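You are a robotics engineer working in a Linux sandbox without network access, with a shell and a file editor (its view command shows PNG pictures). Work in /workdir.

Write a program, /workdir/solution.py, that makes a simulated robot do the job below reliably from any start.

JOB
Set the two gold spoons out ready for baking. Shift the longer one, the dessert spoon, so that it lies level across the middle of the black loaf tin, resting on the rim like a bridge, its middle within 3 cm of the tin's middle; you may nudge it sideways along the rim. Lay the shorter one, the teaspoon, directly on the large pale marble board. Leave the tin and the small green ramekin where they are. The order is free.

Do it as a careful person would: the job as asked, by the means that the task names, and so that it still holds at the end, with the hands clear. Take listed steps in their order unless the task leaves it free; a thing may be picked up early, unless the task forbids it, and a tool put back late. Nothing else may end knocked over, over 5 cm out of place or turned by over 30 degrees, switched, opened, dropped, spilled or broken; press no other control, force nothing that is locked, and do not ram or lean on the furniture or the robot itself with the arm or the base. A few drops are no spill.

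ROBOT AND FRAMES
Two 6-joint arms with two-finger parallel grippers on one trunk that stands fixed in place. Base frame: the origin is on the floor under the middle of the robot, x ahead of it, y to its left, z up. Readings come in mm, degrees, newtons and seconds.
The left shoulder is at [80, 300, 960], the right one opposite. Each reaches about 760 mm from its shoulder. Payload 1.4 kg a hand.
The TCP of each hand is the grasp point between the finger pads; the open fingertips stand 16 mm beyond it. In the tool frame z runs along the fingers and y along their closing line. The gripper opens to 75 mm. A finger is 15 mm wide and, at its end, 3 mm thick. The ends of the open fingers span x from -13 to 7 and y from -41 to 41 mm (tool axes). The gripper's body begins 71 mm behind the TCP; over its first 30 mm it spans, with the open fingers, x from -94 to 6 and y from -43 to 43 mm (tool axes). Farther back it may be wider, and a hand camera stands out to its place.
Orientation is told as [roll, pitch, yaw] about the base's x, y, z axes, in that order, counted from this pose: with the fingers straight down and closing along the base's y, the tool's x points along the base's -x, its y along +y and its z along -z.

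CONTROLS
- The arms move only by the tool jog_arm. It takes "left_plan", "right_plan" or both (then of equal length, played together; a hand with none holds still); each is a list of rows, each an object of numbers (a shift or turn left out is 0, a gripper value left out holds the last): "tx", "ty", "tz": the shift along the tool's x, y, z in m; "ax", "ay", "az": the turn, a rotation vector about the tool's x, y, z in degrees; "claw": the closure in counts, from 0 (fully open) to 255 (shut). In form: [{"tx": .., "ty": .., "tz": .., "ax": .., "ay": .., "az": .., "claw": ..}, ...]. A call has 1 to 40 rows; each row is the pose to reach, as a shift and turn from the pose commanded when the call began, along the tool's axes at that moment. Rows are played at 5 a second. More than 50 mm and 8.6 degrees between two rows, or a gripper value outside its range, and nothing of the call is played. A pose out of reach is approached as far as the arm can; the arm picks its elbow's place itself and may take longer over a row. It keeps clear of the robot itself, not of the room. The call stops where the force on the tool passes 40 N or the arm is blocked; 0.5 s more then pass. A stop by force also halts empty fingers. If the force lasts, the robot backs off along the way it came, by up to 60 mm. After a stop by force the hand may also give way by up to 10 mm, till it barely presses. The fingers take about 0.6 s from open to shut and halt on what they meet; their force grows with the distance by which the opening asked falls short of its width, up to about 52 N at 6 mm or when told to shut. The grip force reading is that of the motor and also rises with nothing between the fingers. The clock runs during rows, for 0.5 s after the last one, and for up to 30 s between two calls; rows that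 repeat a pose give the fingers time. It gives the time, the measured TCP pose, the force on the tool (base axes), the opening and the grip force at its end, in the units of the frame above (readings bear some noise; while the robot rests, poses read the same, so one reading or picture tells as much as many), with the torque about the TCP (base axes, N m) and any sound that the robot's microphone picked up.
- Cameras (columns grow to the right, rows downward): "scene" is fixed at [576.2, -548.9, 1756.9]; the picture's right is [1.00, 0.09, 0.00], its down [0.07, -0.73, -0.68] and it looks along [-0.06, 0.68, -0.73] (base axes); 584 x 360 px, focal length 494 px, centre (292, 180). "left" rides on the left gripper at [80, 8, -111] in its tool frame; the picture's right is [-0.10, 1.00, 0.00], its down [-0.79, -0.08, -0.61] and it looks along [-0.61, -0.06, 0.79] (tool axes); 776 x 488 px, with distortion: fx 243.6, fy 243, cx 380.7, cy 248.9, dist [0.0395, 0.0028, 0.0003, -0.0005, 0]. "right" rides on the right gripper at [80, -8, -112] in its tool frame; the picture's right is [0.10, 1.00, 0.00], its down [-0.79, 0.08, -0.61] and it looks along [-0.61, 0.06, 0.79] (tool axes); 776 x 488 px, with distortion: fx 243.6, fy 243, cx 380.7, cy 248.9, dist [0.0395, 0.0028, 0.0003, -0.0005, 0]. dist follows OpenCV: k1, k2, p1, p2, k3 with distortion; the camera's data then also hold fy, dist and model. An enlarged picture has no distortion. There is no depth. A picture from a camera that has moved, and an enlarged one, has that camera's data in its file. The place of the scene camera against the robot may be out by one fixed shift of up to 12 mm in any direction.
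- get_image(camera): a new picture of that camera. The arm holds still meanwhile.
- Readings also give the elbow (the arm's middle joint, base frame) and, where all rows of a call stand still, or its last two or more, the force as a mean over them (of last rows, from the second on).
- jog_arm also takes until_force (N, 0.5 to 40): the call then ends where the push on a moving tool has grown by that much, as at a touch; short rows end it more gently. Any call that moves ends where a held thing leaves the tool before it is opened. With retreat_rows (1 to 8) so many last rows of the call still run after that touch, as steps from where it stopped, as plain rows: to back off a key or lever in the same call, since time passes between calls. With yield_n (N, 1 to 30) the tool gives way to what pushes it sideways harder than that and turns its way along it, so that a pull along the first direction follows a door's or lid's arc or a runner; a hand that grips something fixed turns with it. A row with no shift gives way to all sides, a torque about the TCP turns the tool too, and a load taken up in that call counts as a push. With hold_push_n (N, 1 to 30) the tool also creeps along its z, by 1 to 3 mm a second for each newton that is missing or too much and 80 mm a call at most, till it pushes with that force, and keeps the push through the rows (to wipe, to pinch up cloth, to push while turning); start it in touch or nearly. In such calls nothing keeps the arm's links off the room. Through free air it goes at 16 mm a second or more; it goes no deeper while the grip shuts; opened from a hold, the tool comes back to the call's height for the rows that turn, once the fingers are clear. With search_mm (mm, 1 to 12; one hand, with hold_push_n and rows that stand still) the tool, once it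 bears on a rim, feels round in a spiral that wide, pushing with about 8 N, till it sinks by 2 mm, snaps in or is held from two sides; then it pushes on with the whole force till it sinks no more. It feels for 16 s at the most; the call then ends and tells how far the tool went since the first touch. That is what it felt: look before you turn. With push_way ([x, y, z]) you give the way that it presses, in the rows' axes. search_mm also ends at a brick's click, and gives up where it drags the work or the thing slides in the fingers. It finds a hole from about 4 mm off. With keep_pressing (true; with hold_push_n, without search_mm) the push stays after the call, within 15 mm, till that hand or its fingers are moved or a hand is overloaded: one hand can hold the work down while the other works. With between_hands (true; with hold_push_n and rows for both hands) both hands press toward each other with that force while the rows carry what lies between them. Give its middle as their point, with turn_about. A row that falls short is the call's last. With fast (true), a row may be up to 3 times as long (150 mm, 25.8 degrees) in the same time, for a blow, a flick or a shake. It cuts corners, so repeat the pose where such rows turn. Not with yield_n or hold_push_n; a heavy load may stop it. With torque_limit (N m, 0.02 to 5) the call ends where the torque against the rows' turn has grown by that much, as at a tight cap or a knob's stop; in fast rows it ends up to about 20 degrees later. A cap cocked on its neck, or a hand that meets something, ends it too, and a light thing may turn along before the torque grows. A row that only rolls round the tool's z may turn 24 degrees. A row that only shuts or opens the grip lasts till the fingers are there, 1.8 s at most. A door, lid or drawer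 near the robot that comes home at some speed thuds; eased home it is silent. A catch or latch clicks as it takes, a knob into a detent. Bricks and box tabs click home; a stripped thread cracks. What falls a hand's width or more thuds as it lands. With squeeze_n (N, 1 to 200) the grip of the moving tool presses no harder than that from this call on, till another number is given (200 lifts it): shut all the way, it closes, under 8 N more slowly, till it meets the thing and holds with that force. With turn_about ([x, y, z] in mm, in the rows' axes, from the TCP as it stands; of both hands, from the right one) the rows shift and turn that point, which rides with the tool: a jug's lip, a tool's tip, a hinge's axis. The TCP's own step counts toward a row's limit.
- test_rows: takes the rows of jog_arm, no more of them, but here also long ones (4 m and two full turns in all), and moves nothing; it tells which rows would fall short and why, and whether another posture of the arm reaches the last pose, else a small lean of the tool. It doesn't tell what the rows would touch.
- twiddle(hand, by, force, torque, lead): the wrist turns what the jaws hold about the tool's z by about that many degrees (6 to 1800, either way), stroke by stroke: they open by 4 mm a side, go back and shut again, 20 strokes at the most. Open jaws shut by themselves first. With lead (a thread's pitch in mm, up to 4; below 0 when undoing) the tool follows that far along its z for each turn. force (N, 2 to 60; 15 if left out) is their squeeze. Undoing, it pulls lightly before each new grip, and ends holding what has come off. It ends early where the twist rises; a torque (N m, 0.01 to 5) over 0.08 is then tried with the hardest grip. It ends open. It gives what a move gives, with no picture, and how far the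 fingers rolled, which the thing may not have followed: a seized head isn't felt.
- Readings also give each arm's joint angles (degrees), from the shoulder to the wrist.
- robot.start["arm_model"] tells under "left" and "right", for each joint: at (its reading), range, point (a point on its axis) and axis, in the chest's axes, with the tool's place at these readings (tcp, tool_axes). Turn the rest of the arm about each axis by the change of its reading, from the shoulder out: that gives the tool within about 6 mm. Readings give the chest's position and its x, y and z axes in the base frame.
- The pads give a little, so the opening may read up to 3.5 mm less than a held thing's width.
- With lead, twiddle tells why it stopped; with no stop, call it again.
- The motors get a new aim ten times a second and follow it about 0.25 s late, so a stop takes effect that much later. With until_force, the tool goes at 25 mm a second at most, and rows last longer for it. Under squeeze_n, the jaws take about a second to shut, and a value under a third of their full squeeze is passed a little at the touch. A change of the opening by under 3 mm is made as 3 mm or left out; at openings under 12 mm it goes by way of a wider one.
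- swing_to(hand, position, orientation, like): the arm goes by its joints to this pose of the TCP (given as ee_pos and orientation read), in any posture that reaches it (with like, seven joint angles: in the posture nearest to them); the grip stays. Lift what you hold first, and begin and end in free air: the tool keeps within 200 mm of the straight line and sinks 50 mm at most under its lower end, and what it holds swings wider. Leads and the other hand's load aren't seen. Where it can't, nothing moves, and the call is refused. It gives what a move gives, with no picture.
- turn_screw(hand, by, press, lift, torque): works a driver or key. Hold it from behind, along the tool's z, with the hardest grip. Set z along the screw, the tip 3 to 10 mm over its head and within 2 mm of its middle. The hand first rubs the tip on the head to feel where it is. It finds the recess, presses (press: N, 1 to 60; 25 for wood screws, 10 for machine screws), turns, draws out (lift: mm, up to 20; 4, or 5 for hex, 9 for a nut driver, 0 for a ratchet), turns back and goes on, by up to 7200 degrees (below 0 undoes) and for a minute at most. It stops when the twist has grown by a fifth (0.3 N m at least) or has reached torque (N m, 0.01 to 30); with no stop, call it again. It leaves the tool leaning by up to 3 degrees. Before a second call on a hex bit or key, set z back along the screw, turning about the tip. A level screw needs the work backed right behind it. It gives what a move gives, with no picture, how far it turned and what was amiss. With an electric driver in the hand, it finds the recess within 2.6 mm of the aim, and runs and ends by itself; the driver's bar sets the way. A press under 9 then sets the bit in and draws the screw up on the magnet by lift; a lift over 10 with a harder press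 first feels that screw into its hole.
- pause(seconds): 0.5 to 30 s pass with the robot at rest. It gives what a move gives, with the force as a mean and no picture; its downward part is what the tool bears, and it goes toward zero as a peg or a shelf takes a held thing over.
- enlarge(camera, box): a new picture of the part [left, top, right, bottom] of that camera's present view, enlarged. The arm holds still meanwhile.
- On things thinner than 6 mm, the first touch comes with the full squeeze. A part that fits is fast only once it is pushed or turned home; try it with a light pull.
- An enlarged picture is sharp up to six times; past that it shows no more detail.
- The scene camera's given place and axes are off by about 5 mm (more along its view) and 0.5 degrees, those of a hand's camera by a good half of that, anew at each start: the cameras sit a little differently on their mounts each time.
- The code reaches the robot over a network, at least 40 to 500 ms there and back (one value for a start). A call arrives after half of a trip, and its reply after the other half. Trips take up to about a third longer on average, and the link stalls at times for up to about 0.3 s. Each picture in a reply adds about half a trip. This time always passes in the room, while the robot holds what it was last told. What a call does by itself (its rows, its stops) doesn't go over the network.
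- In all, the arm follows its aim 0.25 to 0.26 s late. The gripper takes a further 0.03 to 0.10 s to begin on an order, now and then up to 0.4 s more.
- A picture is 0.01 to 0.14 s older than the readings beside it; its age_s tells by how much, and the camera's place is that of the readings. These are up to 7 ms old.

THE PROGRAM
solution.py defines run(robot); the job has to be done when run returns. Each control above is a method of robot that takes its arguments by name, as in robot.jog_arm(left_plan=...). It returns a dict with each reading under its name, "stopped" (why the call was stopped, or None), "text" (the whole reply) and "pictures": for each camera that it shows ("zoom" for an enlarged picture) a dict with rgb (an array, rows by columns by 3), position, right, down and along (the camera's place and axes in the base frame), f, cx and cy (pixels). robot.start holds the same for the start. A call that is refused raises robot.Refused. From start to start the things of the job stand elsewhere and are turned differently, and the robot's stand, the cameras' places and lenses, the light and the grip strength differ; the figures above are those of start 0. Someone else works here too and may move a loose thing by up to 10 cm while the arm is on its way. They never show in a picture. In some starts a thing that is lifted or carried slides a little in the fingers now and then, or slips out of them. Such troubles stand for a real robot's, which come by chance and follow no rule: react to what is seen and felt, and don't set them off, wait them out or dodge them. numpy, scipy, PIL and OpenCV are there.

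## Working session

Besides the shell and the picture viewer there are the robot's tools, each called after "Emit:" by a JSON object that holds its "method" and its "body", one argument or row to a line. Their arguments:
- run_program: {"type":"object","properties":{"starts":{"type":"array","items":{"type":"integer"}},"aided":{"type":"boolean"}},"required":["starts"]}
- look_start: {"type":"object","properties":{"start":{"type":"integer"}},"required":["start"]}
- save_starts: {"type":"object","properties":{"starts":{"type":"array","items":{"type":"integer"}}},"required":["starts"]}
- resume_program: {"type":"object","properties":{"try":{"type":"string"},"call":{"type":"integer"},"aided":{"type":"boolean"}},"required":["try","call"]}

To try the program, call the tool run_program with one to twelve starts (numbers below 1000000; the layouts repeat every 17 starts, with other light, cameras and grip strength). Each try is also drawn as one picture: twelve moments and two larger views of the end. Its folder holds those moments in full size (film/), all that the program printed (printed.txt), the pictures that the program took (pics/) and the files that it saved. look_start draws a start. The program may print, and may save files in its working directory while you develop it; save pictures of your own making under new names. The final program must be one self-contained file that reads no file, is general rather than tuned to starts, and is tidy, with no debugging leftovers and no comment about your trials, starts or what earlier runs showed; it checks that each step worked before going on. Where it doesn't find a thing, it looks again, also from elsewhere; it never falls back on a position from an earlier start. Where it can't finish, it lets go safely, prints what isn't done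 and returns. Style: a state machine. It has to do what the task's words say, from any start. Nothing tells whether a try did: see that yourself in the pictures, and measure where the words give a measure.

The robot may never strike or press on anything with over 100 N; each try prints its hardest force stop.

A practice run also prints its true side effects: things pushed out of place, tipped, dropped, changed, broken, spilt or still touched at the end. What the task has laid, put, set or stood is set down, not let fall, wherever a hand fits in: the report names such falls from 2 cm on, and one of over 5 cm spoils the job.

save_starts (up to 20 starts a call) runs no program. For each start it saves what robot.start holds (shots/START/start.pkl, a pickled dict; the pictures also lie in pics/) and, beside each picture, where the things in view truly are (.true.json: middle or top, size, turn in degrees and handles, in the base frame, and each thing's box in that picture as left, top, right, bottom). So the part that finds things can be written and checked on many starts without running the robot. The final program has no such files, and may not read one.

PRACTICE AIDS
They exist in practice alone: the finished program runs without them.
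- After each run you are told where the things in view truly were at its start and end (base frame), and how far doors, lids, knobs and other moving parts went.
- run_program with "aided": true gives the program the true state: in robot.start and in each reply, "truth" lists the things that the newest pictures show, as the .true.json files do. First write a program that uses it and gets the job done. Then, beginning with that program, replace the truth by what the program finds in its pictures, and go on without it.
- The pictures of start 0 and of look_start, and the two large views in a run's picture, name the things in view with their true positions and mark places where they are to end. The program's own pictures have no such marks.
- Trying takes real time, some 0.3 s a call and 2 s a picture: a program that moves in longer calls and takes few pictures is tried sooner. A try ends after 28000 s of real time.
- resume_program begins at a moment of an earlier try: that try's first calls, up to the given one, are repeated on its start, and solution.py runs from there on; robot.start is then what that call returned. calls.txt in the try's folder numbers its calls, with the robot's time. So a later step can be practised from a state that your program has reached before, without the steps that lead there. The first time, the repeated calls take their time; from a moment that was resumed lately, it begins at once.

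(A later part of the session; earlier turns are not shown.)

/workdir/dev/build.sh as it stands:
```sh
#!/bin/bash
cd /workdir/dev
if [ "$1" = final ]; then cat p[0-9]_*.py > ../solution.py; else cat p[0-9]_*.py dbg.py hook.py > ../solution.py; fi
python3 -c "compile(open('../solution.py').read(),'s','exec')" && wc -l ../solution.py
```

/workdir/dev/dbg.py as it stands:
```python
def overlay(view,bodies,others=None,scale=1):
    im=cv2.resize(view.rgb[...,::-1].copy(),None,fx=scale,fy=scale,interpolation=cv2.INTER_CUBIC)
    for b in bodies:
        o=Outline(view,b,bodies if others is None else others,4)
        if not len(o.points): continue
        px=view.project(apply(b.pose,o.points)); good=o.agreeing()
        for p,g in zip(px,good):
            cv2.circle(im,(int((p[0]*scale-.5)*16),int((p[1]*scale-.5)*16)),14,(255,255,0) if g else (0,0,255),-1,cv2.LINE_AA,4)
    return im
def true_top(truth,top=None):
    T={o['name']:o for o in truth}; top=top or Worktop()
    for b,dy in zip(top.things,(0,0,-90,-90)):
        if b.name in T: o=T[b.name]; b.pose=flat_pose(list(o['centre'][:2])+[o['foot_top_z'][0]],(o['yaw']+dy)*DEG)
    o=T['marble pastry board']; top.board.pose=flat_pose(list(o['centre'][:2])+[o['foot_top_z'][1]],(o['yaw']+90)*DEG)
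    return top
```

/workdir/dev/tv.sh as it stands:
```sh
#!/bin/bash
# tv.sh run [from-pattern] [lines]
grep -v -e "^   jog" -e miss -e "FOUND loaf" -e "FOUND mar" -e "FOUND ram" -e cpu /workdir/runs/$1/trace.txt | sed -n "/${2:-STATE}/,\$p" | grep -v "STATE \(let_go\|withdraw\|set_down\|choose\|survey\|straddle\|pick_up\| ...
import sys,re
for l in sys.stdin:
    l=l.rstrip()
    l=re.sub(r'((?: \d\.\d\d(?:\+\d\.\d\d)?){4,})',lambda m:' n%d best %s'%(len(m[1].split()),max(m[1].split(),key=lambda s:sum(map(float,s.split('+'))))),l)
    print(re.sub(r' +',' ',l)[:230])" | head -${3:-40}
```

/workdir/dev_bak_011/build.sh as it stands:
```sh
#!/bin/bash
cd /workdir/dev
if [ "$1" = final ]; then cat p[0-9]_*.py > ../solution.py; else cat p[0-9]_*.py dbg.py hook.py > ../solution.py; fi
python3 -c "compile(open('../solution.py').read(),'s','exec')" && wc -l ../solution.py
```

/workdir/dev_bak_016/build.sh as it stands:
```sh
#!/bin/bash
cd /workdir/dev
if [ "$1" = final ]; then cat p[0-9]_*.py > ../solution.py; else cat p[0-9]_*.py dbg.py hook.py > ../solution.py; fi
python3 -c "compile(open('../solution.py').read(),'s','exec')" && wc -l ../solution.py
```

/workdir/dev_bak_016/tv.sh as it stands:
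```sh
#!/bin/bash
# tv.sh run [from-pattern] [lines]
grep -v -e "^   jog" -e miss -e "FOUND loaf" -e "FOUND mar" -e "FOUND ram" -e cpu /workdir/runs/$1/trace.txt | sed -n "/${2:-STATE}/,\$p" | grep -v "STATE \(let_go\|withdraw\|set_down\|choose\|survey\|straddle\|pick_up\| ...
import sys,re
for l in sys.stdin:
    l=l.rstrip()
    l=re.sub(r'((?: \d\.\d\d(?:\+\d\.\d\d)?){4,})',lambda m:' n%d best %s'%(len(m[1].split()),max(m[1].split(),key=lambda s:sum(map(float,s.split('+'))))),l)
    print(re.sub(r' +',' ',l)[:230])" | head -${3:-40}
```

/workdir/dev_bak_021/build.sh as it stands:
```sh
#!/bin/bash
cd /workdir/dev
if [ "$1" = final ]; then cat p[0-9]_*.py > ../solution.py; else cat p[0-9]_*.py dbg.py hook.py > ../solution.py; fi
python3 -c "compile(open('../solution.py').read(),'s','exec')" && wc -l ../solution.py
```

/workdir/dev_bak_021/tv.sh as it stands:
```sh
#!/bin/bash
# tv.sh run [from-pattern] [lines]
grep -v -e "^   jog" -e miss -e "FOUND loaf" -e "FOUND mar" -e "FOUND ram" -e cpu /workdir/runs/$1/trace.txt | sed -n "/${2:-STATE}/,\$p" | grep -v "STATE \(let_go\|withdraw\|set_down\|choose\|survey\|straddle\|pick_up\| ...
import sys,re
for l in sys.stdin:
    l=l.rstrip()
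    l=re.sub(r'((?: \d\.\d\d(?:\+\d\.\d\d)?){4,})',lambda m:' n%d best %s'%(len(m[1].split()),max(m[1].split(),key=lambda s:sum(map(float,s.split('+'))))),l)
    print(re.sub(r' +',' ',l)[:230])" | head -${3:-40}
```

```bash
cd /workdir/dev; for s in 50 41 44; do echo == $s; ./tv.sh 022_start$s DROP 34 | cut -c1-200; done; grep -n "STATE set_down" -A26 ../runs/022_start50/trace.txt | tail -30 | cut -c1-150
```

```text
== 50
DROP at 43.86882303121514
 SEARCH 6 scene loa 0.84 | ram 0.88 | des 0.94 | tea n116 best 0.71
 FOUND dessert spoon [507.1 20.6 999.2] yaw -132.5 pitch 0.0 roll 0
 FOUND teaspoon [ 681.3 -193.7 971.5] yaw -130.1 pitch -29.6 roll -3
 plan teaspoon right cost 23.5 tilt -83 roll 28 along 23 goal [ 595.6 -246.8 929.2] -130 -30 margin 59
STATE approach call 53
 REG 7 err [12.2 6.5 -5.1] [-1.2 1.4 1.3] 0.90/149 0.98/90 0.82/33 0.38/8
 CONFIRM 8 True tea n18 best 0.56+0.45 teaspoon [ 681.9 -191.5 963.4] yaw -129.1 pitch -33.3 roll -3
 plan teaspoon right cost 25.3 tilt -74 roll 53 along 28 goal [ 595.6 -246.8 929.2] -129 -33 margin 61
 LOOK 9 err [11. 3.2 -7.6] [-1.7 1.8 1. ] grip off [ 1.9 -2.2 18.6] [-0.2 -0.2 -0.3] 0.86/113 0.95/87 0.84/19 1.00/22 teaspoon [ 682. -191.2 963.6] yaw -129.2 pitch -33.4 roll -3
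 LOOK 10 err [ 9.9 4.9 -7.3] [-1.8 2.1 1.6] grip off [ 0.5 -1.1 1.3] [0.4 0.2 0.6] 0.58/81 0.88/72 0.77/22 1.00/26 teaspoon [ 682. -191.3 963.6] yaw -129.3 pitch -33.4 roll -3
 LOOK 11 err [10.4 4.8 -6.5] [-1.6 1.8 1.3] grip off [ 0.1 -0.4 2.2] [ 8. -0.4 0.1] 0.89/114 0.98/108 0.76/21 0.35/37 teaspoon [ 686.2 -194.9 1015. ] yaw -143.1 pitch -31.5 roll 5
 LOOK 12 err [10.5 5.4 -5.4] [-0.6 1.5 1.3] grip off [0.5 0.4 3. ] [-0.4 -1.9 -0.3] 0.92/93 0.89/62 0.91/23 0.68/40 teaspoon [ 596.2 -245.8 1015.3] yaw -128.4 pitch -29.9 roll -3
 SEARCH 13 scene loa 0.84 | ram 0.89 | des 0.94 | tea 0.84
 FOUND dessert spoon [507.1 20.6 999.2] yaw -132.5 pitch -0.0 roll 0
 FOUND teaspoon [ 600.1 -240.1 929.2] yaw -126.3 pitch -0.0 roll -0
== 41
DROP at 26.45480580455635
 SEARCH 5 scene loa 0.91 | ram 0.84 | des 0.42 0.91 | tea n26 best 0.86
 FOUND dessert spoon [ 606.8 -193.2 989. ] yaw 14.5 pitch 0.0 roll 0
 FOUND teaspoon [568.6 99.7 963.4] yaw -0.7 pitch -6.9 roll 115
 plan teaspoon left cost 5.5 tilt 44 roll 0 along -8 goal [652.8 148.7 919. ] -1 0 margin 43
STATE approach call 42
 REG 6 err [-11.3 -0.3 -13.7] [ 2.5 0.8 -0.7] 0.92/99 0.98/94 0.95/22 0.59/34
 CONFIRM 7 True tea n20 best 0.84+0.74 teaspoon [569.7 96.1 956.7] yaw 10.0 pitch -28.1 roll 3
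 plan teaspoon left cost 6.3 tilt 20 roll 0 along -8 goal [650.4 156.4 919. ] 10 -28 margin 45
 LOOK 8 err [ -9.8 0.7 -13.8] [2.7 1. 0.5] grip off [ 1.3 1.9 22.8] [1.1 0.3 1.1] 0.98/82 0.96/142 0.67/3 0.97/33 teaspoon [569.7 96. 956.7] yaw 10.2 pitch -28.0 roll 3
 LOOK 9 err [-11.3 -1.3 -13. ] [2. 1. 0.4] grip off [-0.6 -2.5 3.4] [-0.5 -0.2 -0.2] 0.87/90 0.91/133 0.00/0 0.93/30 teaspoon [569.7 96.5 956.6] yaw 10.4 pitch -28.0 roll 3
 LOOK 10 err [-10. -2. -12.9] [2.6 1. 0.4] grip off [ 2.1 -0.9 -1.2] [ 0.6 2.7 -0.1] 0.96/116 0.94/137 1.00/8 0.55/60 teaspoon [ 569.3 95.2 1006.6] yaw 9.8 pitch -30.4 roll 4
 LOOK 11 err [-10.7 -2.5 -13.5] [2.5 1.1 0.4] grip off [ 0.7 -0.3 0.5] [-0.3 3.8 -0.3] 0.22/9 0.87/103 0.00/0 0.79/58 teaspoon [651.2 157.4 995.5] yaw 10.6 pitch -31.8 roll 3
 SEARCH 12 scene loa 0.91 | ram 0.87 | des 0.44 0.91 | tea 0.91
 FOUND dessert spoon [ 606.7 -193.1 989. ] yaw 14.5 pitch 0.0 roll 0
 FOUND teaspoon [653.2 159.6 919. ] yaw 9.1 pitch 0.0 roll 0
== 44
DROP at 40.20554231883955
 SEARCH 5 scene loa 0.90 | ram 0.87 | des 0.95 | tea n112 best 0.68
 FOUND dessert spoon [530.1 -12.9 995.6] yaw -13.5 pitch 0.0 roll -0
 FOUND teaspoon [608.1 329.7 930.7] yaw 5.6 pitch 1.6 roll 180
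 plan teaspoon left cost 13.4 tilt 53 roll -7 along -7 goal [720.8 286.2 925.6] -6 0 margin 37
STATE approach call 48
 REG 6 err [-5.1 -5.8 4.5] [ 1.1 -2. 0. ] 0.99/86 0.99/90 0.00/0 0.80/41
 CONFIRM 7 True tea n22 best 0.89+0.69 teaspoon [608.4 330.7 930.7] yaw 5.5 pitch 2.2 roll 174
 plan teaspoon left cost 16.3 tilt 44 roll -7 along -8 goal [605.4 322.8 925.6] -7 0 margin 14
 LOOK 8 err [-3. -3.6 4.1] [ 0.8 -2. 0.1] grip off [ 3.8 5. 25.4] [-0.4 0.5 -0.1] 0.95/41 0.78/131 0.00/0 0.75/69 teaspoon [607.3 330.9 930.5] yaw 5.4 pitch 2.0 roll 174
 LOOK 9 err [-4.2 -2. 4.3] [ 1. -1.6 0.5] grip off [-2. 1.9 5.9] [0.2 0.5 0.2] 0.90/42 0.91/76 0.00/0 0.59/58 teaspoon [607.1 330.6 930.5] yaw 5.7 pitch 2.0 roll 174
 LOOK 10 err [-4.5 -1.9 4. ] [ 0.9 -1.6 0.6] grip off [1.2 0.1 4.1] [-0.1 -1.6 0.4] 0.93/44 0.88/106 0.00/0 0.60/43 teaspoon [608.2 330.8 944.4] yaw 5.5 pitch 3.0 roll 174
 LOOK 11 err [-4.7 -2. 3.9] [ 1. -1.5 0.5] grip off [0.9 0.2 4.2] [-0.1 -1.4 0.5] 0.87/53 0.90/80 0.00/0 0.60/43 teaspoon [604.2 324.3 945.6] yaw -7.4 pitch 1.4 roll 174
 SEARCH 12 scene loa 0.90 | ram 0.89 | des 0.95 | tea n112 best 0.63
 FOUND dessert spoon [530.1 -12.8 995.6] yaw -13.5 pitch 0.0 roll -0
 FOUND teaspoon [606.4 318.9 925.6] yaw -6.0 pitch -0.0 roll -0
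87-  cpu 18.3
88-STATE choose call 53
--
144:STATE set_down call 80
145-   jog 115.1 r 3 pos [ 576.6 -270.6 1027.8] w 9.8 F [ 7.2 -0.7  1.9]   
146-        miss [ 0.1  0.2 -0.1] [-0.   0.3  0.1] of 14
147-   jog 116.3 r 3 pos [ 576.5 -269.9 1015.4] w 9.8 F [10.6 -1.7  2.6]   
148-        miss [0.  0.9 1.1] [-0.1 -0.3  0.1] of 14
149-   jog 117.6 r 3 pos [ 577.1 -270.7 1001.7] w 9.8 F [ 5.3 -0.3  2. ]   
150-        miss [0.6 0.1 1.1] [-0.1 -0.3  0. ] of 15
151-   jog 118.8 r 3 pos [ 575.6 -271.6  987.1] w 9.8 F [ 2.7 -1.3  0.5]   
152-        miss [-0.9 -0.8  0.2] [-0.   0.1  0. ] of 15
153-   jog 120.0 r 3 pos [ 575.6 -271.7  987. ] w 9.8 F [2.  0.4 1.1]   
154-   jog 121.3 r 3 pos [ 578.1 -272.2  973.8] w 9.8 F [ 3.6 -1.3  1.9]   
155-        miss [ 2.5 -0.5  0.5] [-0.  -0.7 -0.1] of 14
156-   jog 122.5 r 3 pos [ 577.1 -271.5  960.7] w 9.8 F [2.5 0.4 1.8]   
157-        miss [1.5 0.2 1.2] [ 0.  -0.6  0. ] of 14
158-   jog 123.7 r 3 pos [ 575.5 -271.5  949.9] w 9.8 F [ 1.1 -0.4  3.1]   
159-        miss [-0.1  0.2  4.1] [ 0.1 -0.4  0. ] of 15
160-   jog 124.5 r 1 pos [ 575.3 -272.5  944.9] w 9.8 F [-5.3  1.2  1.4]   
161-        miss [-0.3 -0.8 -0.9] [ 0.1 -0.  -0.1] of 4
162-STATE let_go call 89
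163-   jog 126.3 r 3 pos [ 576.2 -272.3  946.1] w 19.7 F [ 1.5 -0.4  0.4]   
164-   jog 127.3 r 2 pos [ 572.1 -271.   952.5] w 19.7 F [-1.9  0.2 -1.6]   
165-        miss [-3.2  0.6 -4.5] [ 0.2  1.4 -0. ] of 11
166-   jog 128.5 r 3 pos [ 573.5 -271.2  963.8] w 19.7 F [-1.   0.3 -2.1]   
167-        miss [-0.9 -0.3 -4.2] [0.2 0.7 0. ] of 16
168-STATE withdraw call 92
169-   jog 129.3 r 1 pos [ 573.6 -271.2  963.9] w 19.7 F [-0.1  0.2 -2. ]   
170-        miss [0.1 0.  0.1] [-0.  -0.1  0. ] of 0
```

View /workdir/runs/022_start44/film.png

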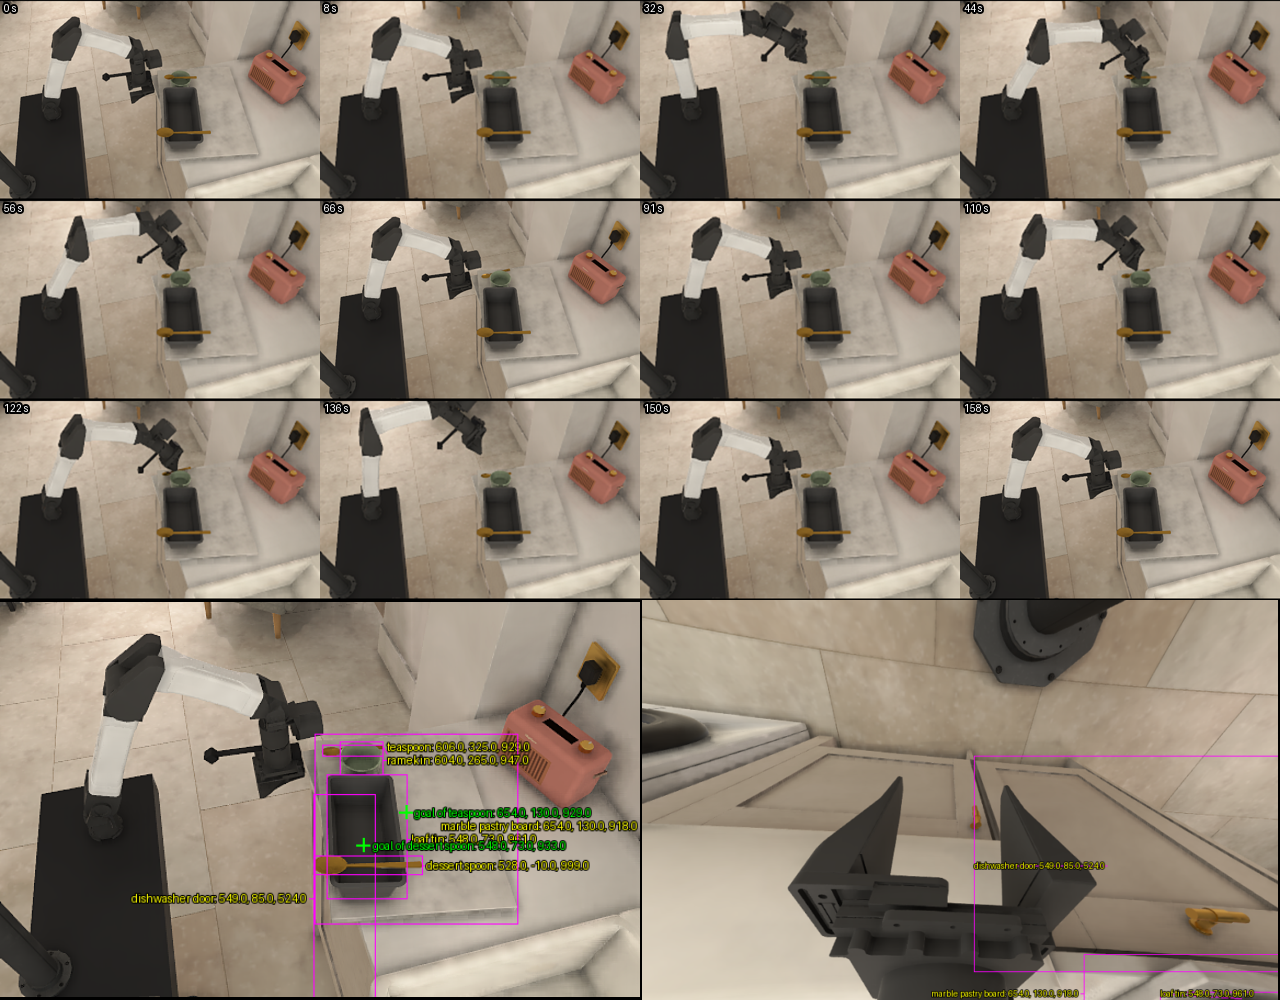

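```bash
cd /workdir/dev; ./build.sh final; cd ..; awk 'length>120' solution.py | wc -l; grep -n -i -E "open\(|pickle|truth|imwrite|trial[s]? |start [0-9]|debug|practice|import " solution.py; python3 -m pyflakes solution.py 2>&1 | head; grep -n "#" solution.py | grep -v -- "-----" | cut -c1-170; cp solution.py /workdir/dev/final_023.txt
```

```text
1457 ../solution.py
0
8:import enum
9:import itertools
10:from dataclasses import dataclass, field, replace
12:import cv2
13:import numpy as np
14:from scipy.ndimage import gaussian_filter1d, map_coordinates, maximum_filter
15:from scipy.spatial import ConvexHull
16:from scipy.spatial.transform import Rotation
643:    A trial is a list of sightings, poses from which to fit a thing to them, and the fit's freedom.
679:        trials = self._vessel_trials if thing in worktop.vessels else self._spoon_trials
683:        """Takes the trials in turn, and leaves the thing where its outline agrees best."""
696:            lead = 0.0 if best_pose is None else 0.04  # A less likely trial has to be clearly better.
python3.13: No module named pyflakes
422:            keep &= points[:, 2] > 10  # The foot is lost in its shadow.
423:        if colour is None:  # Only the near side of a mouth, seen from above, makes a clear edge.
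430:        if body.colour != "gold":  # A spoon may lie here that has not been found yet.
513:WORKSPACE_MIDDLE = np.array([620.0, 0.0, 925.0])  # Before the robot, at about the height of a worktop.
516:SURE, PLAUSIBLE = 0.72, 0.5  # Shares of an outline that agree with a picture.
558:    edges = -np.gradient(slope[0], axis=0) - np.gradient(slope[1], axis=1)  # Sums to the slope round a patch.
649:        self.evidence = {}  # For each thing, the sightings that it was found by.
696:            lead = 0.0 if best_pose is None else 0.04  # A less likely trial has to be clearly better.
741:PINCH_POINT = np.array([0.5, 0.0, 12.0])  # Between the ends of the pads.
742:FINGER_CORNER = np.array([6.5, 0.0, 16.0])  # The lowest point of a finger that leans forward.
832:    PLAY = np.array([0.62, 0.35, 0.3]) * DEG  # How far friction lets shoulder, elbow and wrist trail their command.
844:        self.handicap = 0.0  # Grows with each setback, so that the other hand gets a turn.
958:HOVER = 22.0  # Height over the grip from which the fingers come straight in.
959:PINCH_DEPTH, NUDGE_DEPTH = 5.0, 11.0  # How far the fingertips reach below the handle.
966:    grip: np.ndarray  # The hand's pose in the spoon's frame.
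967:    goal: np.ndarray  # The spoon's pose at the end.
1041:    depth = depth * (1 + np.abs(np.sin(roll)) / 3)  # Rolled fingers have part of the handle's width to pass.
1047:    costs[(end[:, 2] < -45) & (end[:, 0] < 14)] = np.inf  # The handle would meet the palm.
1126:    if abs(pitch_of(spoon.pose)) > 5 * DEG:  # It may stay aslant, and level out in the fingers as it is set down.
1210:        self.fallen = set()  # Spoons that slipped from the fingers and have not been set down since.
1211:        self.approved = {}  # Spoons that two views showed in place, and how the scene camera alone saw them.
1213:        self.held = None  # The spoon's pose in the tool frame, while it goes with the hand.
1245:    # States
1323:            hand.open_to(0, squeeze_n=8)  # A light pinch sets it square.
1332:                hand.move(shifted(grip, -3 * UP))  # The handle lies on a floor: bear lightly on that.
1362:                hand.open_to(0, squeeze_n=3)  # So that it can swing level between the pads.
1383:    # Poses and moves that the states share
```

Emit:
{"method": "run_program", "body": {
  "starts": [204,205,206,207,208,209,210,211,212,213,214,216]
}}

```text
start 204: the program ran to its end; ended at 174 s after 119 calls; force stops 0; side effects: none; picture: runs/023_start204/film.png
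truly, at the start (base frame, mm): dessert spoon middle [579.0, -22.0, 999.0], turned 89.0 degrees; loaf tin middle [580.0, 63.0, 961.0], turned 89.0 degrees; teaspoon middle [595.0, 263.0, 972.0], turned 89.0 degrees; marble pastry board middle [672.0, 141.0, 918.0], turned 2.0 degrees; ramekin middle [595.0, 263.0, 947.0], turned -1.0 degrees
truly, at the end (base frame, mm): dessert spoon middle [578.0, 61.0, 999.0], turned 88.0 degrees; loaf tin middle [580.0, 63.0, 961.0], turned 89.0 degrees; teaspoon middle [701.0, 297.0, 929.0], turned 63.0 degrees; marble pastry board middle [672.0, 141.0, 918.0], turned 2.0 degrees; ramekin middle [595.0, 263.0, 947.0], turned -1.0 degrees
truly, parts that move: radio tuning knob turns from 0 (shut) to 240 (open) degrees: 0 at the start, 0 to 0 on the way, 0 at the end; radio volume knob turns from 0 (shut) to 210 (open) degrees: 0 at the start, 0 to 0 on the way, 0 at the end
CARRY: the left arm stopped in row 5 (left hand): the held thing left the tool; the commanded pose is now the measured one
Done: the dessert spoon lies across the middle of the tin.
Done: the teaspoon lies on the board.

start 205: the program ran to its end; ended at 123 s after 88 calls; force stops 0; side effects: none; picture: runs/023_start205/film.png
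truly, at the start (base frame, mm): dessert spoon middle [604.0, -178.0, 999.0], turned 121.0 degrees; loaf tin middle [560.0, -106.0, 961.0], turned 121.0 degrees; teaspoon middle [466.0, 71.0, 972.0], turned 121.0 degrees; marble pastry board middle [596.0, 9.0, 918.0], turned 34.0 degrees; ramekin middle [466.0, 71.0, 947.0], turned 31.0 degrees; radio volume knob middle [700.0, 314.0, 1042.0], turned to 0.0 degrees (shut 0.0, open 210.0); radio middle [756.0, 291.0, 972.0], turned -27.0 degrees; radio cord middle [767.0, 370.0, 964.0]; dishwasher door middle [505.0, -82.0, 524.0], turned to 0.0 degrees (shut 0.0, open 88.0); radio tuning knob middle [807.0, 259.0, 1042.0], turned to 0.0 degrees (shut 0.0, open 240.0)
truly, at the end (base frame, mm): dessert spoon middle [557.0, -104.0, 999.0], turned 121.0 degrees; loaf tin middle [560.0, -106.0, 961.0], turned 121.0 degrees; teaspoon middle [559.0, 154.0, 929.0], turned 95.0 degrees; marble pastry board middle [596.0, 9.0, 918.0], turned 34.0 degrees; ramekin middle [466.0, 71.0, 947.0], turned 31.0 degrees; radio volume knob middle [700.0, 314.0, 1042.0], turned to 0.0 degrees (shut 0.0, open 210.0); radio middle [756.0, 291.0, 972.0], turned -27.0 degrees; radio cord middle [767.0, 370.0, 964.0]; dishwasher door middle [505.0, -82.0, 524.0], turned to 0.0 degrees (shut 0.0, open 88.0); radio plug middle [766.0, 398.0, 1110.0], turned -45.0 degrees; radio tuning knob middle [807.0, 259.0, 1042.0], turned to 0.0 degrees (shut 0.0, open 240.0)
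truly, parts that move: radio volume knob turns from 0 (shut) to 210 (open) degrees: 0 at the start, 0 to 0 on the way, 0 at the end; dishwasher door turns from 0 (shut) to 88 (open) degrees: 0 at the start, 0 to 0 on the way, 0 at the end; radio tuning knob turns from 0 (shut) to 240 (open) degrees: 0 at the start, 0 to 0 on the way, 0 at the end
Done: the dessert spoon lies across the middle of the tin.
Done: the teaspoon lies on the board.

start 206: the program ran to its end; ended at 142 s after 87 calls; force stops 0; side effects: none; picture: runs/023_start206/film.png
truly, at the start (base frame, mm): dessert spoon middle [518.0, -97.0, 999.0], turned 82.0 degrees; loaf tin middle [530.0, -13.0, 961.0], turned 82.0 degrees; teaspoon middle [568.0, 184.0, 972.0], turned 82.0 degrees; marble pastry board middle [630.0, 54.0, 918.0], turned -5.0 degrees; ramekin middle [568.0, 184.0, 947.0], turned -8.0 degrees
truly, at the end (base frame, mm): dessert spoon middle [528.0, -14.0, 999.0], turned 81.0 degrees; loaf tin middle [530.0, -13.0, 961.0], turned 82.0 degrees; teaspoon middle [702.0, 200.0, 929.0], turned 69.0 degrees; marble pastry board middle [630.0, 54.0, 918.0], turned -5.0 degrees; ramekin middle [568.0, 184.0, 947.0], turned -8.0 degrees
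truly, parts that move: radio volume knob turns from 0 (shut) to 210 (open) degrees: 0 at the start, 0 to 0 on the way, 0 at the end; radio tuning knob turns from 0 (shut) to 240 (open) degrees: 0 at the start, 0 to 0 on the way, 0 at the end
Done: the dessert spoon lies across the middle of the tin.
Done: the teaspoon lies on the board.

start 207: the program ran to its end; ended at 142 s after 88 calls; force stops 0; side effects: none; picture: runs/023_start207/film.png
truly, at the start (base frame, mm): dessert spoon middle [578.0, -72.0, 999.0], turned -60.0 degrees; loaf tin middle [621.0, -145.0, 961.0], turned -60.0 degrees; teaspoon middle [713.0, -323.0, 972.0], turned -60.0 degrees; marble pastry board middle [583.0, -260.0, 918.0], turned -147.0 degrees; dishwasher door middle [505.0, -365.0, 524.0], turned to 0.0 degrees (shut 0.0, open 88.0); ramekin middle [713.0, -323.0, 947.0], turned -150.0 degrees
truly, at the end (base frame, mm): dessert spoon middle [622.0, -146.0, 999.0], turned -59.0 degrees; loaf tin middle [621.0, -145.0, 961.0], turned -60.0 degrees; teaspoon middle [581.0, -342.0, 929.0], turned -58.0 degrees; marble pastry board middle [583.0, -260.0, 918.0], turned -147.0 degrees; dishwasher door middle [505.0, -365.0, 524.0], turned to 0.0 degrees (shut 0.0, open 88.0); ramekin middle [713.0, -323.0, 947.0], turned -150.0 degrees
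truly, parts that move: dishwasher door turns from 0 (shut) to 88 (open) degrees: 0 at the start, 0 to 0 on the way, 0 at the end; radio volume knob turns from 0 (shut) to 210 (open) degrees: 0 at the start, 0 to 0 on the way, 0 at the end; radio tuning knob turns from 0 (shut) to 240 (open) degrees: 0 at the start, 0 to 0 on the way, 0 at the end
Done: the dessert spoon lies across the middle of the tin.
Done: the teaspoon lies on the board.

start 208: the program ran to its end; ended at 116 s after 91 calls; force stops 0; side effects: none; picture: runs/023_start208/film.png
truly, at the start (base frame, mm): dessert spoon middle [600.0, -152.0, 999.0], turned 125.0 degrees; loaf tin middle [551.0, -82.0, 961.0], turned 125.0 degrees; teaspoon middle [445.0, 88.0, 972.0], turned 125.0 degrees; marble pastry board middle [579.0, 35.0, 918.0], turned 38.0 degrees; ramekin middle [445.0, 88.0, 947.0], turned 35.0 degrees; radio volume knob middle [700.0, 314.0, 1042.0], turned to 0.0 degrees (shut 0.0, open 210.0); dishwasher door middle [505.0, -82.0, 524.0], turned to 0.0 degrees (shut 0.0, open 88.0)
truly, at the end (base frame, mm): dessert spoon middle [546.0, -81.0, 999.0], turned 124.0 degrees; loaf tin middle [551.0, -82.0, 961.0], turned 125.0 degrees; teaspoon middle [534.0, 182.0, 929.0], turned 112.0 degrees; marble pastry board middle [579.0, 35.0, 918.0], turned 38.0 degrees; ramekin middle [445.0, 88.0, 947.0], turned 35.0 degrees; radio volume knob middle [700.0, 314.0, 1042.0], turned to 0.0 degrees (shut 0.0, open 210.0); dishwasher door middle [505.0, -82.0, 524.0], turned to 0.0 degrees (shut 0.0, open 88.0)
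truly, parts that move: radio volume knob turns from 0 (shut) to 210 (open) degrees: 0 at the start, 0 to 0 on the way, 0 at the end; dishwasher door turns from 0 (shut) to 88 (open) degrees: 0 at the start, 0 to 0 on the way, 0 at the end; radio tuning knob turns from 0 (shut) to 240 (open) degrees: 0 at the start, 0 to 0 on the way, 0 at the end
Done: the dessert spoon lies across the middle of the tin.
Done: the teaspoon lies on the board.

start 209: the program ran to its end; ended at 127 s after 89 calls; force stops 0; side effects: none; picture: runs/023_start209/film.png
truly, at the start (base frame, mm): dessert spoon middle [556.0, -26.0, 999.0], turned 89.0 degrees; loaf tin middle [557.0, 59.0, 961.0], turned 89.0 degrees; teaspoon middle [572.0, 259.0, 972.0], turned 89.0 degrees; marble pastry board middle [649.0, 137.0, 918.0], turned 2.0 degrees; ramekin middle [572.0, 259.0, 947.0], turned -1.0 degrees
truly, at the end (base frame, mm): dessert spoon middle [557.0, 59.0, 999.0], turned 88.0 degrees; loaf tin middle [557.0, 59.0, 961.0], turned 89.0 degrees; teaspoon middle [688.0, 287.0, 929.0], turned 75.0 degrees; marble pastry board middle [649.0, 137.0, 918.0], turned 2.0 degrees; ramekin middle [572.0, 259.0, 947.0], turned -1.0 degrees
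truly, parts that move: radio volume knob turns from 0 (shut) to 210 (open) degrees: 0 at the start, 0 to 0 on the way, 0 at the end; radio tuning knob turns from 0 (shut) to 240 (open) degrees: 0 at the start, 0 to 0 on the way, 0 at the end
Done: the dessert spoon lies across the middle of the tin.
Done: the teaspoon lies on the board.

start 210: the program ran to its end; ended at 124 s after 85 calls; force stops 0; side effects: none; picture: runs/023_start210/film.png
truly, at the start (base frame, mm): dessert spoon middle [608.0, -136.0, 999.0], turned 127.0 degrees; loaf tin middle [557.0, -68.0, 961.0], turned 127.0 degrees; teaspoon middle [446.0, 98.0, 972.0], turned 127.0 degrees; marble pastry board middle [581.0, 49.0, 918.0], turned 40.0 degrees; ramekin middle [445.0, 98.0, 947.0], turned 37.0 degrees; radio volume knob middle [700.0, 314.0, 1042.0], turned to 0.0 degrees (shut 0.0, open 210.0); dishwasher door middle [505.0, -82.0, 524.0], turned to 0.0 degrees (shut 0.0, open 88.0)
truly, at the end (base frame, mm): dessert spoon middle [554.0, -69.0, 999.0], turned 127.0 degrees; loaf tin middle [557.0, -68.0, 961.0], turned 127.0 degrees; teaspoon middle [527.0, 194.0, 929.0], turned 113.0 degrees; marble pastry board middle [581.0, 49.0, 918.0], turned 40.0 degrees; ramekin middle [445.0, 98.0, 947.0], turned 37.0 degrees; radio volume knob middle [700.0, 314.0, 1042.0], turned to 0.0 degrees (shut 0.0, open 210.0); dishwasher door middle [505.0, -82.0, 524.0], turned to 0.0 degrees (shut 0.0, open 88.0)
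truly, parts that move: radio volume knob turns from 0 (shut) to 210 (open) degrees: 0 at the start, 0 to 0 on the way, 0 at the end; dishwasher door turns from 0 (shut) to 88 (open) degrees: 0 at the start, 0 to 0 on the way, 0 at the end
Done: the dessert spoon lies across the middle of the tin.
Done: the teaspoon lies on the board.

start 211: the program ran to its end; ended at 154 s after 84 calls; force stops 0; side effects: none; picture: runs/023_start211/film.png
truly, at the start (base frame, mm): dessert spoon middle [618.0, -190.0, 999.0], turned 104.0 degrees; loaf tin middle [597.0, -107.0, 961.0], turned 104.0 degrees; teaspoon middle [559.0, 89.0, 972.0], turned 104.0 degrees; marble pastry board middle [665.0, -8.0, 918.0], turned 17.0 degrees; ramekin middle [559.0, 89.0, 947.0], turned 14.0 degrees
truly, at the end (base frame, mm): dessert spoon middle [596.0, -106.0, 999.0], turned 104.0 degrees; loaf tin middle [597.0, -107.0, 961.0], turned 104.0 degrees; teaspoon middle [673.0, 147.0, 929.0], turned 92.0 degrees; marble pastry board middle [665.0, -8.0, 918.0], turned 17.0 degrees; ramekin middle [559.0, 89.0, 947.0], turned 14.0 degrees
truly, parts that move: radio tuning knob turns from 0 (shut) to 240 (open) degrees: 0 at the start, 0 to 0 on the way, 0 at the end; radio volume knob turns from 0 (shut) to 210 (open) degrees: 0 at the start, 0 to 0 on the way, 0 at the end
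Done: the dessert spoon lies across the middle of the tin.
Done: the teaspoon lies on the board.

start 212: the program ran to its end; ended at 142 s after 82 calls; force stops 0; side effects: none; picture: runs/023_start212/film.png
truly, at the start (base frame, mm): dessert spoon middle [528.0, -200.0, 999.0], turned 82.0 degrees; loaf tin middle [539.0, -116.0, 961.0], turned 82.0 degrees; teaspoon middle [576.0, 81.0, 972.0], turned 82.0 degrees; marble pastry board middle [639.0, -49.0, 918.0], turned -5.0 degrees; ramekin middle [576.0, 81.0, 947.0], turned -8.0 degrees
truly, at the end (base frame, mm): dessert spoon middle [540.0, -115.0, 999.0], turned 82.0 degrees; loaf tin middle [539.0, -116.0, 961.0], turned 82.0 degrees; teaspoon middle [672.0, 125.0, 929.0], turned 81.0 degrees; marble pastry board middle [639.0, -49.0, 918.0], turned -5.0 degrees; ramekin middle [576.0, 81.0, 947.0], turned -8.0 degrees
truly, parts that move: radio volume knob turns from 0 (shut) to 210 (open) degrees: 0 at the start, 0 to 0 on the way, 0 at the end; radio tuning knob turns from 0 (shut) to 240 (open) degrees: 0 at the start, 0 to 0 on the way, 0 at the end
Done: the dessert spoon lies across the middle of the tin.
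Done: the teaspoon lies on the board.

start 213: the program ran to its end; ended at 145 s after 85 calls; force stops 0; side effects: none; picture: runs/023_start213/film.png
truly, at the start (base frame, mm): dessert spoon middle [621.0, -116.0, 999.0], turned 105.0 degrees; loaf tin middle [598.0, -34.0, 961.0], turned 105.0 degrees; teaspoon middle [554.0, 161.0, 972.0], turned 106.0 degrees; marble pastry board middle [663.0, 67.0, 918.0], turned 18.0 degrees; ramekin middle [554.0, 161.0, 947.0], turned 16.0 degrees
truly, at the end (base frame, mm): dessert spoon middle [597.0, -36.0, 999.0], turned 105.0 degrees; loaf tin middle [598.0, -34.0, 961.0], turned 105.0 degrees; teaspoon middle [677.0, 221.0, 929.0], turned 93.0 degrees; marble pastry board middle [663.0, 67.0, 918.0], turned 18.0 degrees; ramekin middle [554.0, 161.0, 947.0], turned 15.0 degrees
truly, parts that move: radio tuning knob turns from 0 (shut) to 240 (open) degrees: 0 at the start, 0 to 0 on the way, 0 at the end; radio volume knob turns from 0 (shut) to 210 (open) degrees: 0 at the start, 0 to 0 on the way, 0 at the end
Done: the dessert spoon lies across the middle of the tin.
Done: the teaspoon lies on the board.

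start 214: the program ran to its end; ended at 158 s after 87 calls; force stops 0; side effects: none; picture: runs/023_start214/film.png
truly, at the start (base frame, mm): dessert spoon middle [528.0, -10.0, 999.0], turned 76.0 degrees; loaf tin middle [548.0, 73.0, 961.0], turned 76.0 degrees; teaspoon middle [605.0, 265.0, 972.0], turned 77.0 degrees; marble pastry board middle [654.0, 130.0, 918.0], turned -10.0 degrees; ramekin middle [604.0, 265.0, 947.0], turned -14.0 degrees; dishwasher door middle [549.0, 85.0, 524.0], turned to 0.0 degrees (shut 0.0, open 88.0)
truly, at the end (base frame, mm): dessert spoon middle [548.0, 74.0, 999.0], turned 76.0 degrees; loaf tin middle [548.0, 73.0, 961.0], turned 76.0 degrees; teaspoon middle [606.0, 329.0, 929.0], turned 87.0 degrees; marble pastry board middle [654.0, 130.0, 918.0], turned -11.0 degrees; ramekin middle [604.0, 265.0, 947.0], turned -13.0 degrees; dishwasher door middle [549.0, 85.0, 524.0], turned to 0.0 degrees (shut 0.0, open 88.0)
truly, parts that move: dishwasher door turns from 0 (shut) to 88 (open) degrees: 0 at the start, 0 to 0 on the way, 0 at the end; radio volume knob turns from 0 (shut) to 210 (open) degrees: 0 at the start, 0 to 0 on the way, 0 at the end; radio tuning knob turns from 0 (shut) to 240 (open) degrees: 0 at the start, 0 to 0 on the way, 0 at the end
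Done: the dessert spoon lies across the middle of the tin.
Done: the teaspoon lies on the board.

start 216: the program ran to its end; ended at 114 s after 85 calls; force stops 0; side effects: none; picture: runs/023_start216/film.png
truly, at the start (base frame, mm): dessert spoon middle [694.0, 57.0, 999.0], turned 135.0 degrees; loaf tin middle [634.0, 117.0, 961.0], turned 135.0 degrees; teaspoon middle [500.0, 266.0, 972.0], turned 135.0 degrees; marble pastry board middle [641.0, 237.0, 918.0], turned 48.0 degrees; ramekin middle [500.0, 266.0, 947.0], turned 45.0 degrees; dishwasher start button middle [720.0, 1.0, 871.0], slid to -0.0 (shut 0.0, open 2.0)
truly, at the end (base frame, mm): dessert spoon middle [632.0, 115.0, 999.0], turned 140.0 degrees; loaf tin middle [634.0, 117.0, 961.0], turned 135.0 degrees; teaspoon middle [615.0, 314.0, 929.0], turned 134.0 degrees; marble pastry board middle [641.0, 237.0, 918.0], turned 48.0 degrees; ramekin middle [500.0, 266.0, 947.0], turned 45.0 degrees; dishwasher start button middle [720.0, 1.0, 871.0], slid to -0.0 (shut 0.0, open 2.0)
truly, parts that move: dishwasher start button slides from 0 (shut) to 2 (open) mm: -0 at the start, -0 to -0 on the way, -0 at the end; radio tuning knob turns from 0 (shut) to 240 (open) degrees: 0 at the start, 0 to 0 on the way, 0 at the end; radio volume knob turns from 0 (shut) to 210 (open) degrees: 0 at the start, 0 to 0 on the way, 0 at the end
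Done: the dessert spoon lies across the middle of the tin.
Done: the teaspoon lies on the board.
```

View /workdir/runs/023_start204/film.png

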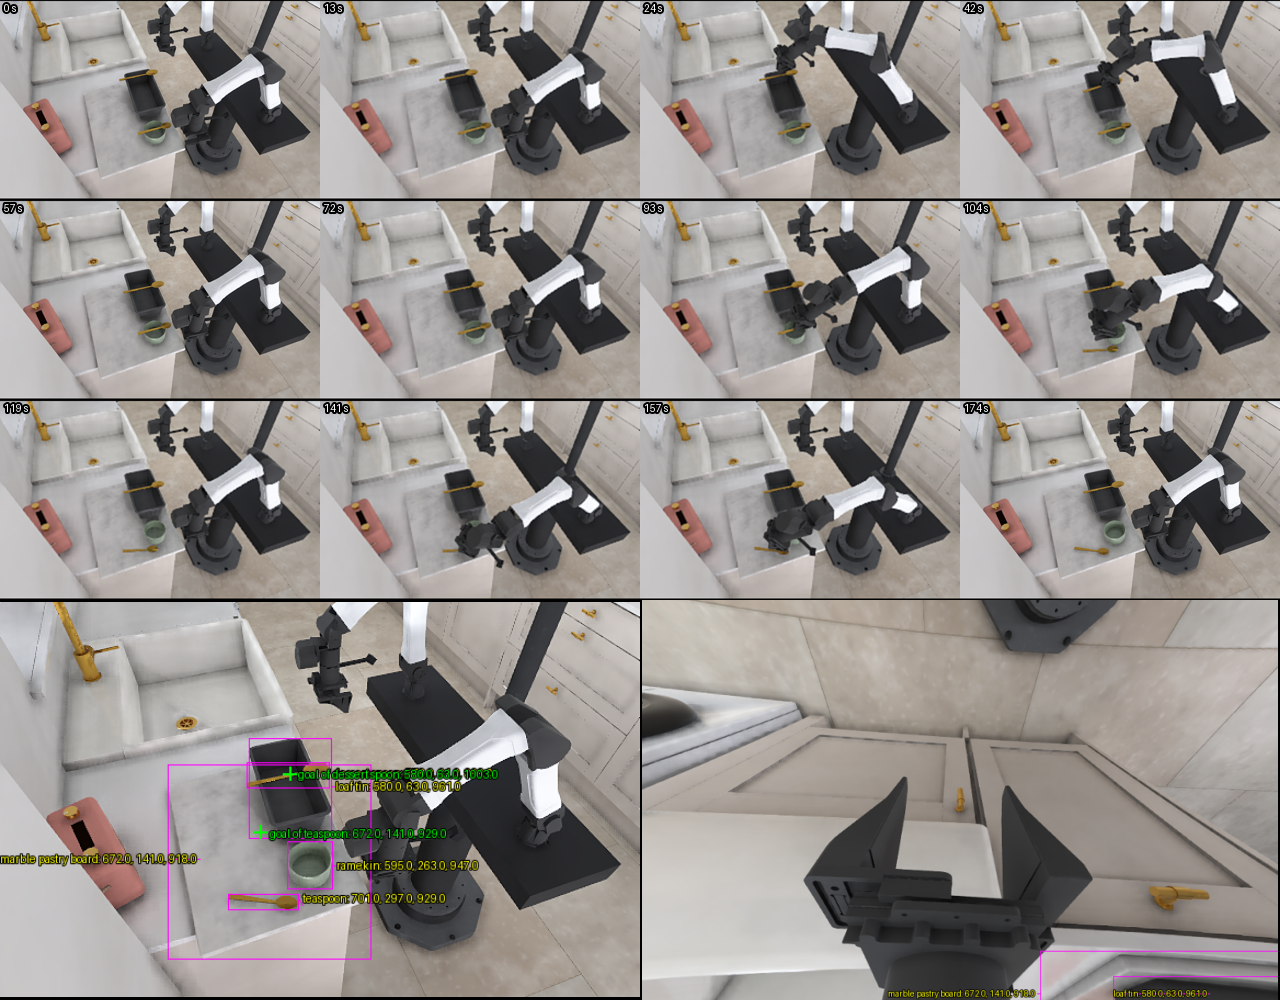

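View /workdir/runs/023_start214/film.png

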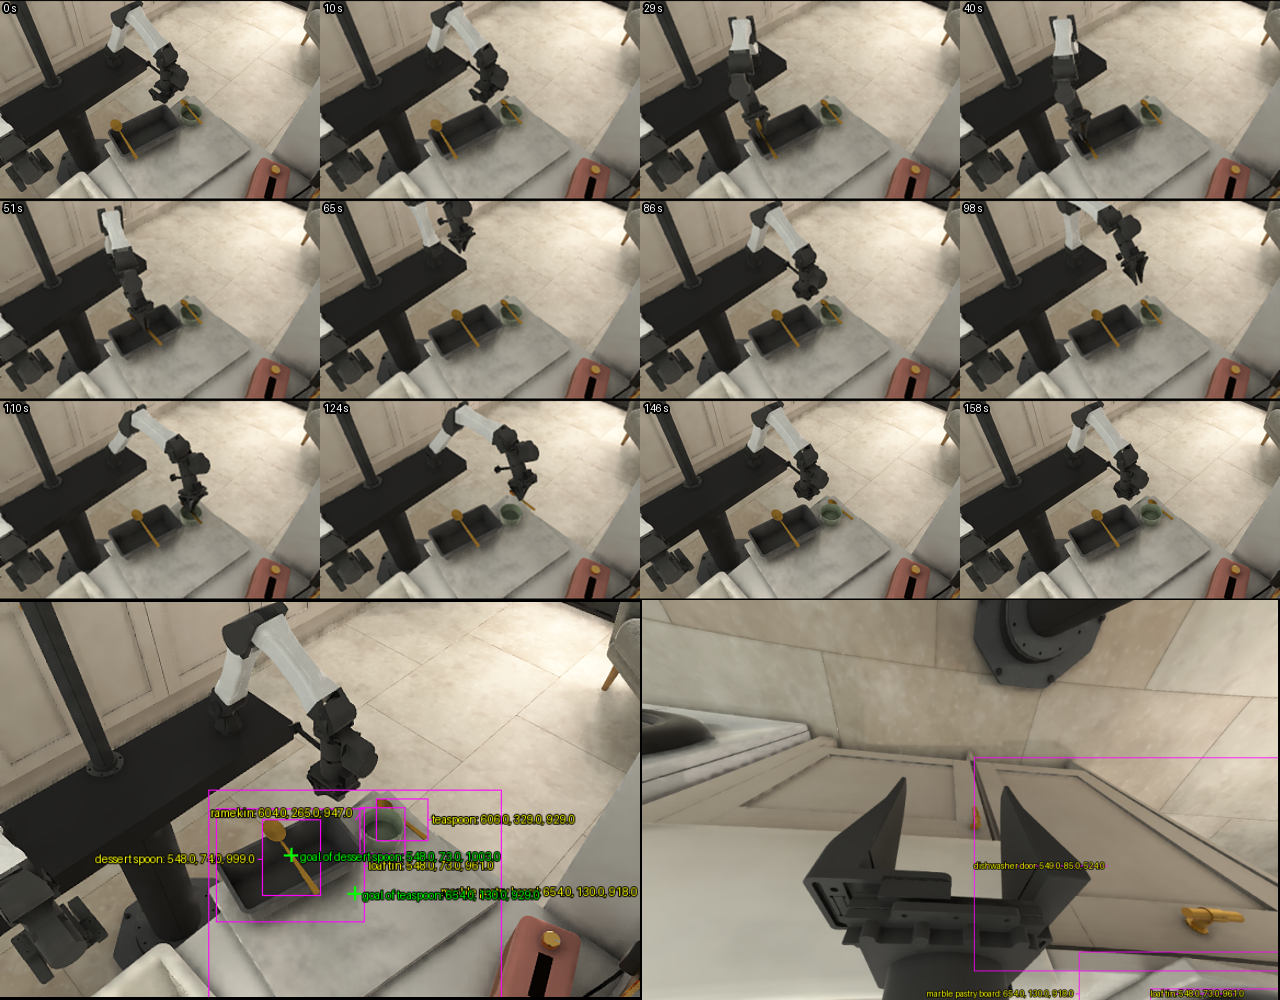

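View /workdir/runs/023_start216/film.png

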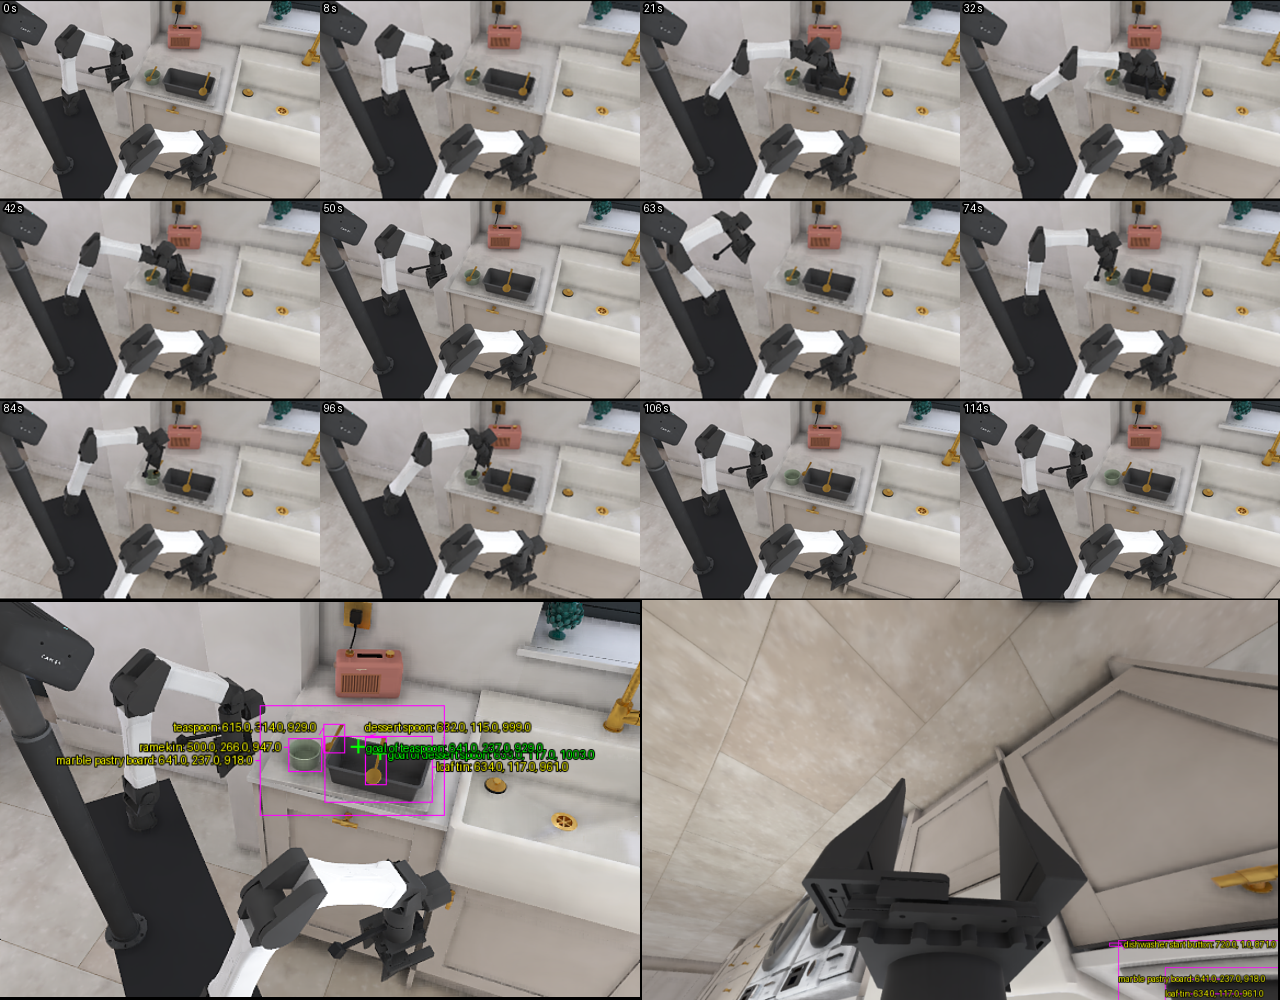

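```bash
cd /workdir/runs; ls 023_start204; ls 023_start204/pics | tail -12; sed -n 1,200p 023_start204/calls.txt | cut -c1-110 | sed -n '62,76p'
```

```text
calls.txt
film
film.png
pics
printed.txt
solution.py
138_scene.json
138_scene.png
139_zoom.json
139_zoom.png
140_zoom.json
140_zoom.png
141_zoom.json
141_zoom.png
142_zoom.json
142_zoom.png
143_zoom.json
143_zoom.png
62 92.8 s jog_arm
63 93.9 s jog_arm
64 95.1 s jog_arm
65 95.2 s get_image
66 97.1 s jog_arm
67 98.7 s jog_arm
68 100.5 s jog_arm
69 101.9 s jog_arm
70 102.9 s jog_arm
71 104.1 s jog_arm
72 104.9 s jog_arm
73 106.4 s jog_arm
74 107.2 s jog_arm
75 110.2 s jog_arm
76 112.4 s jog_arm
```

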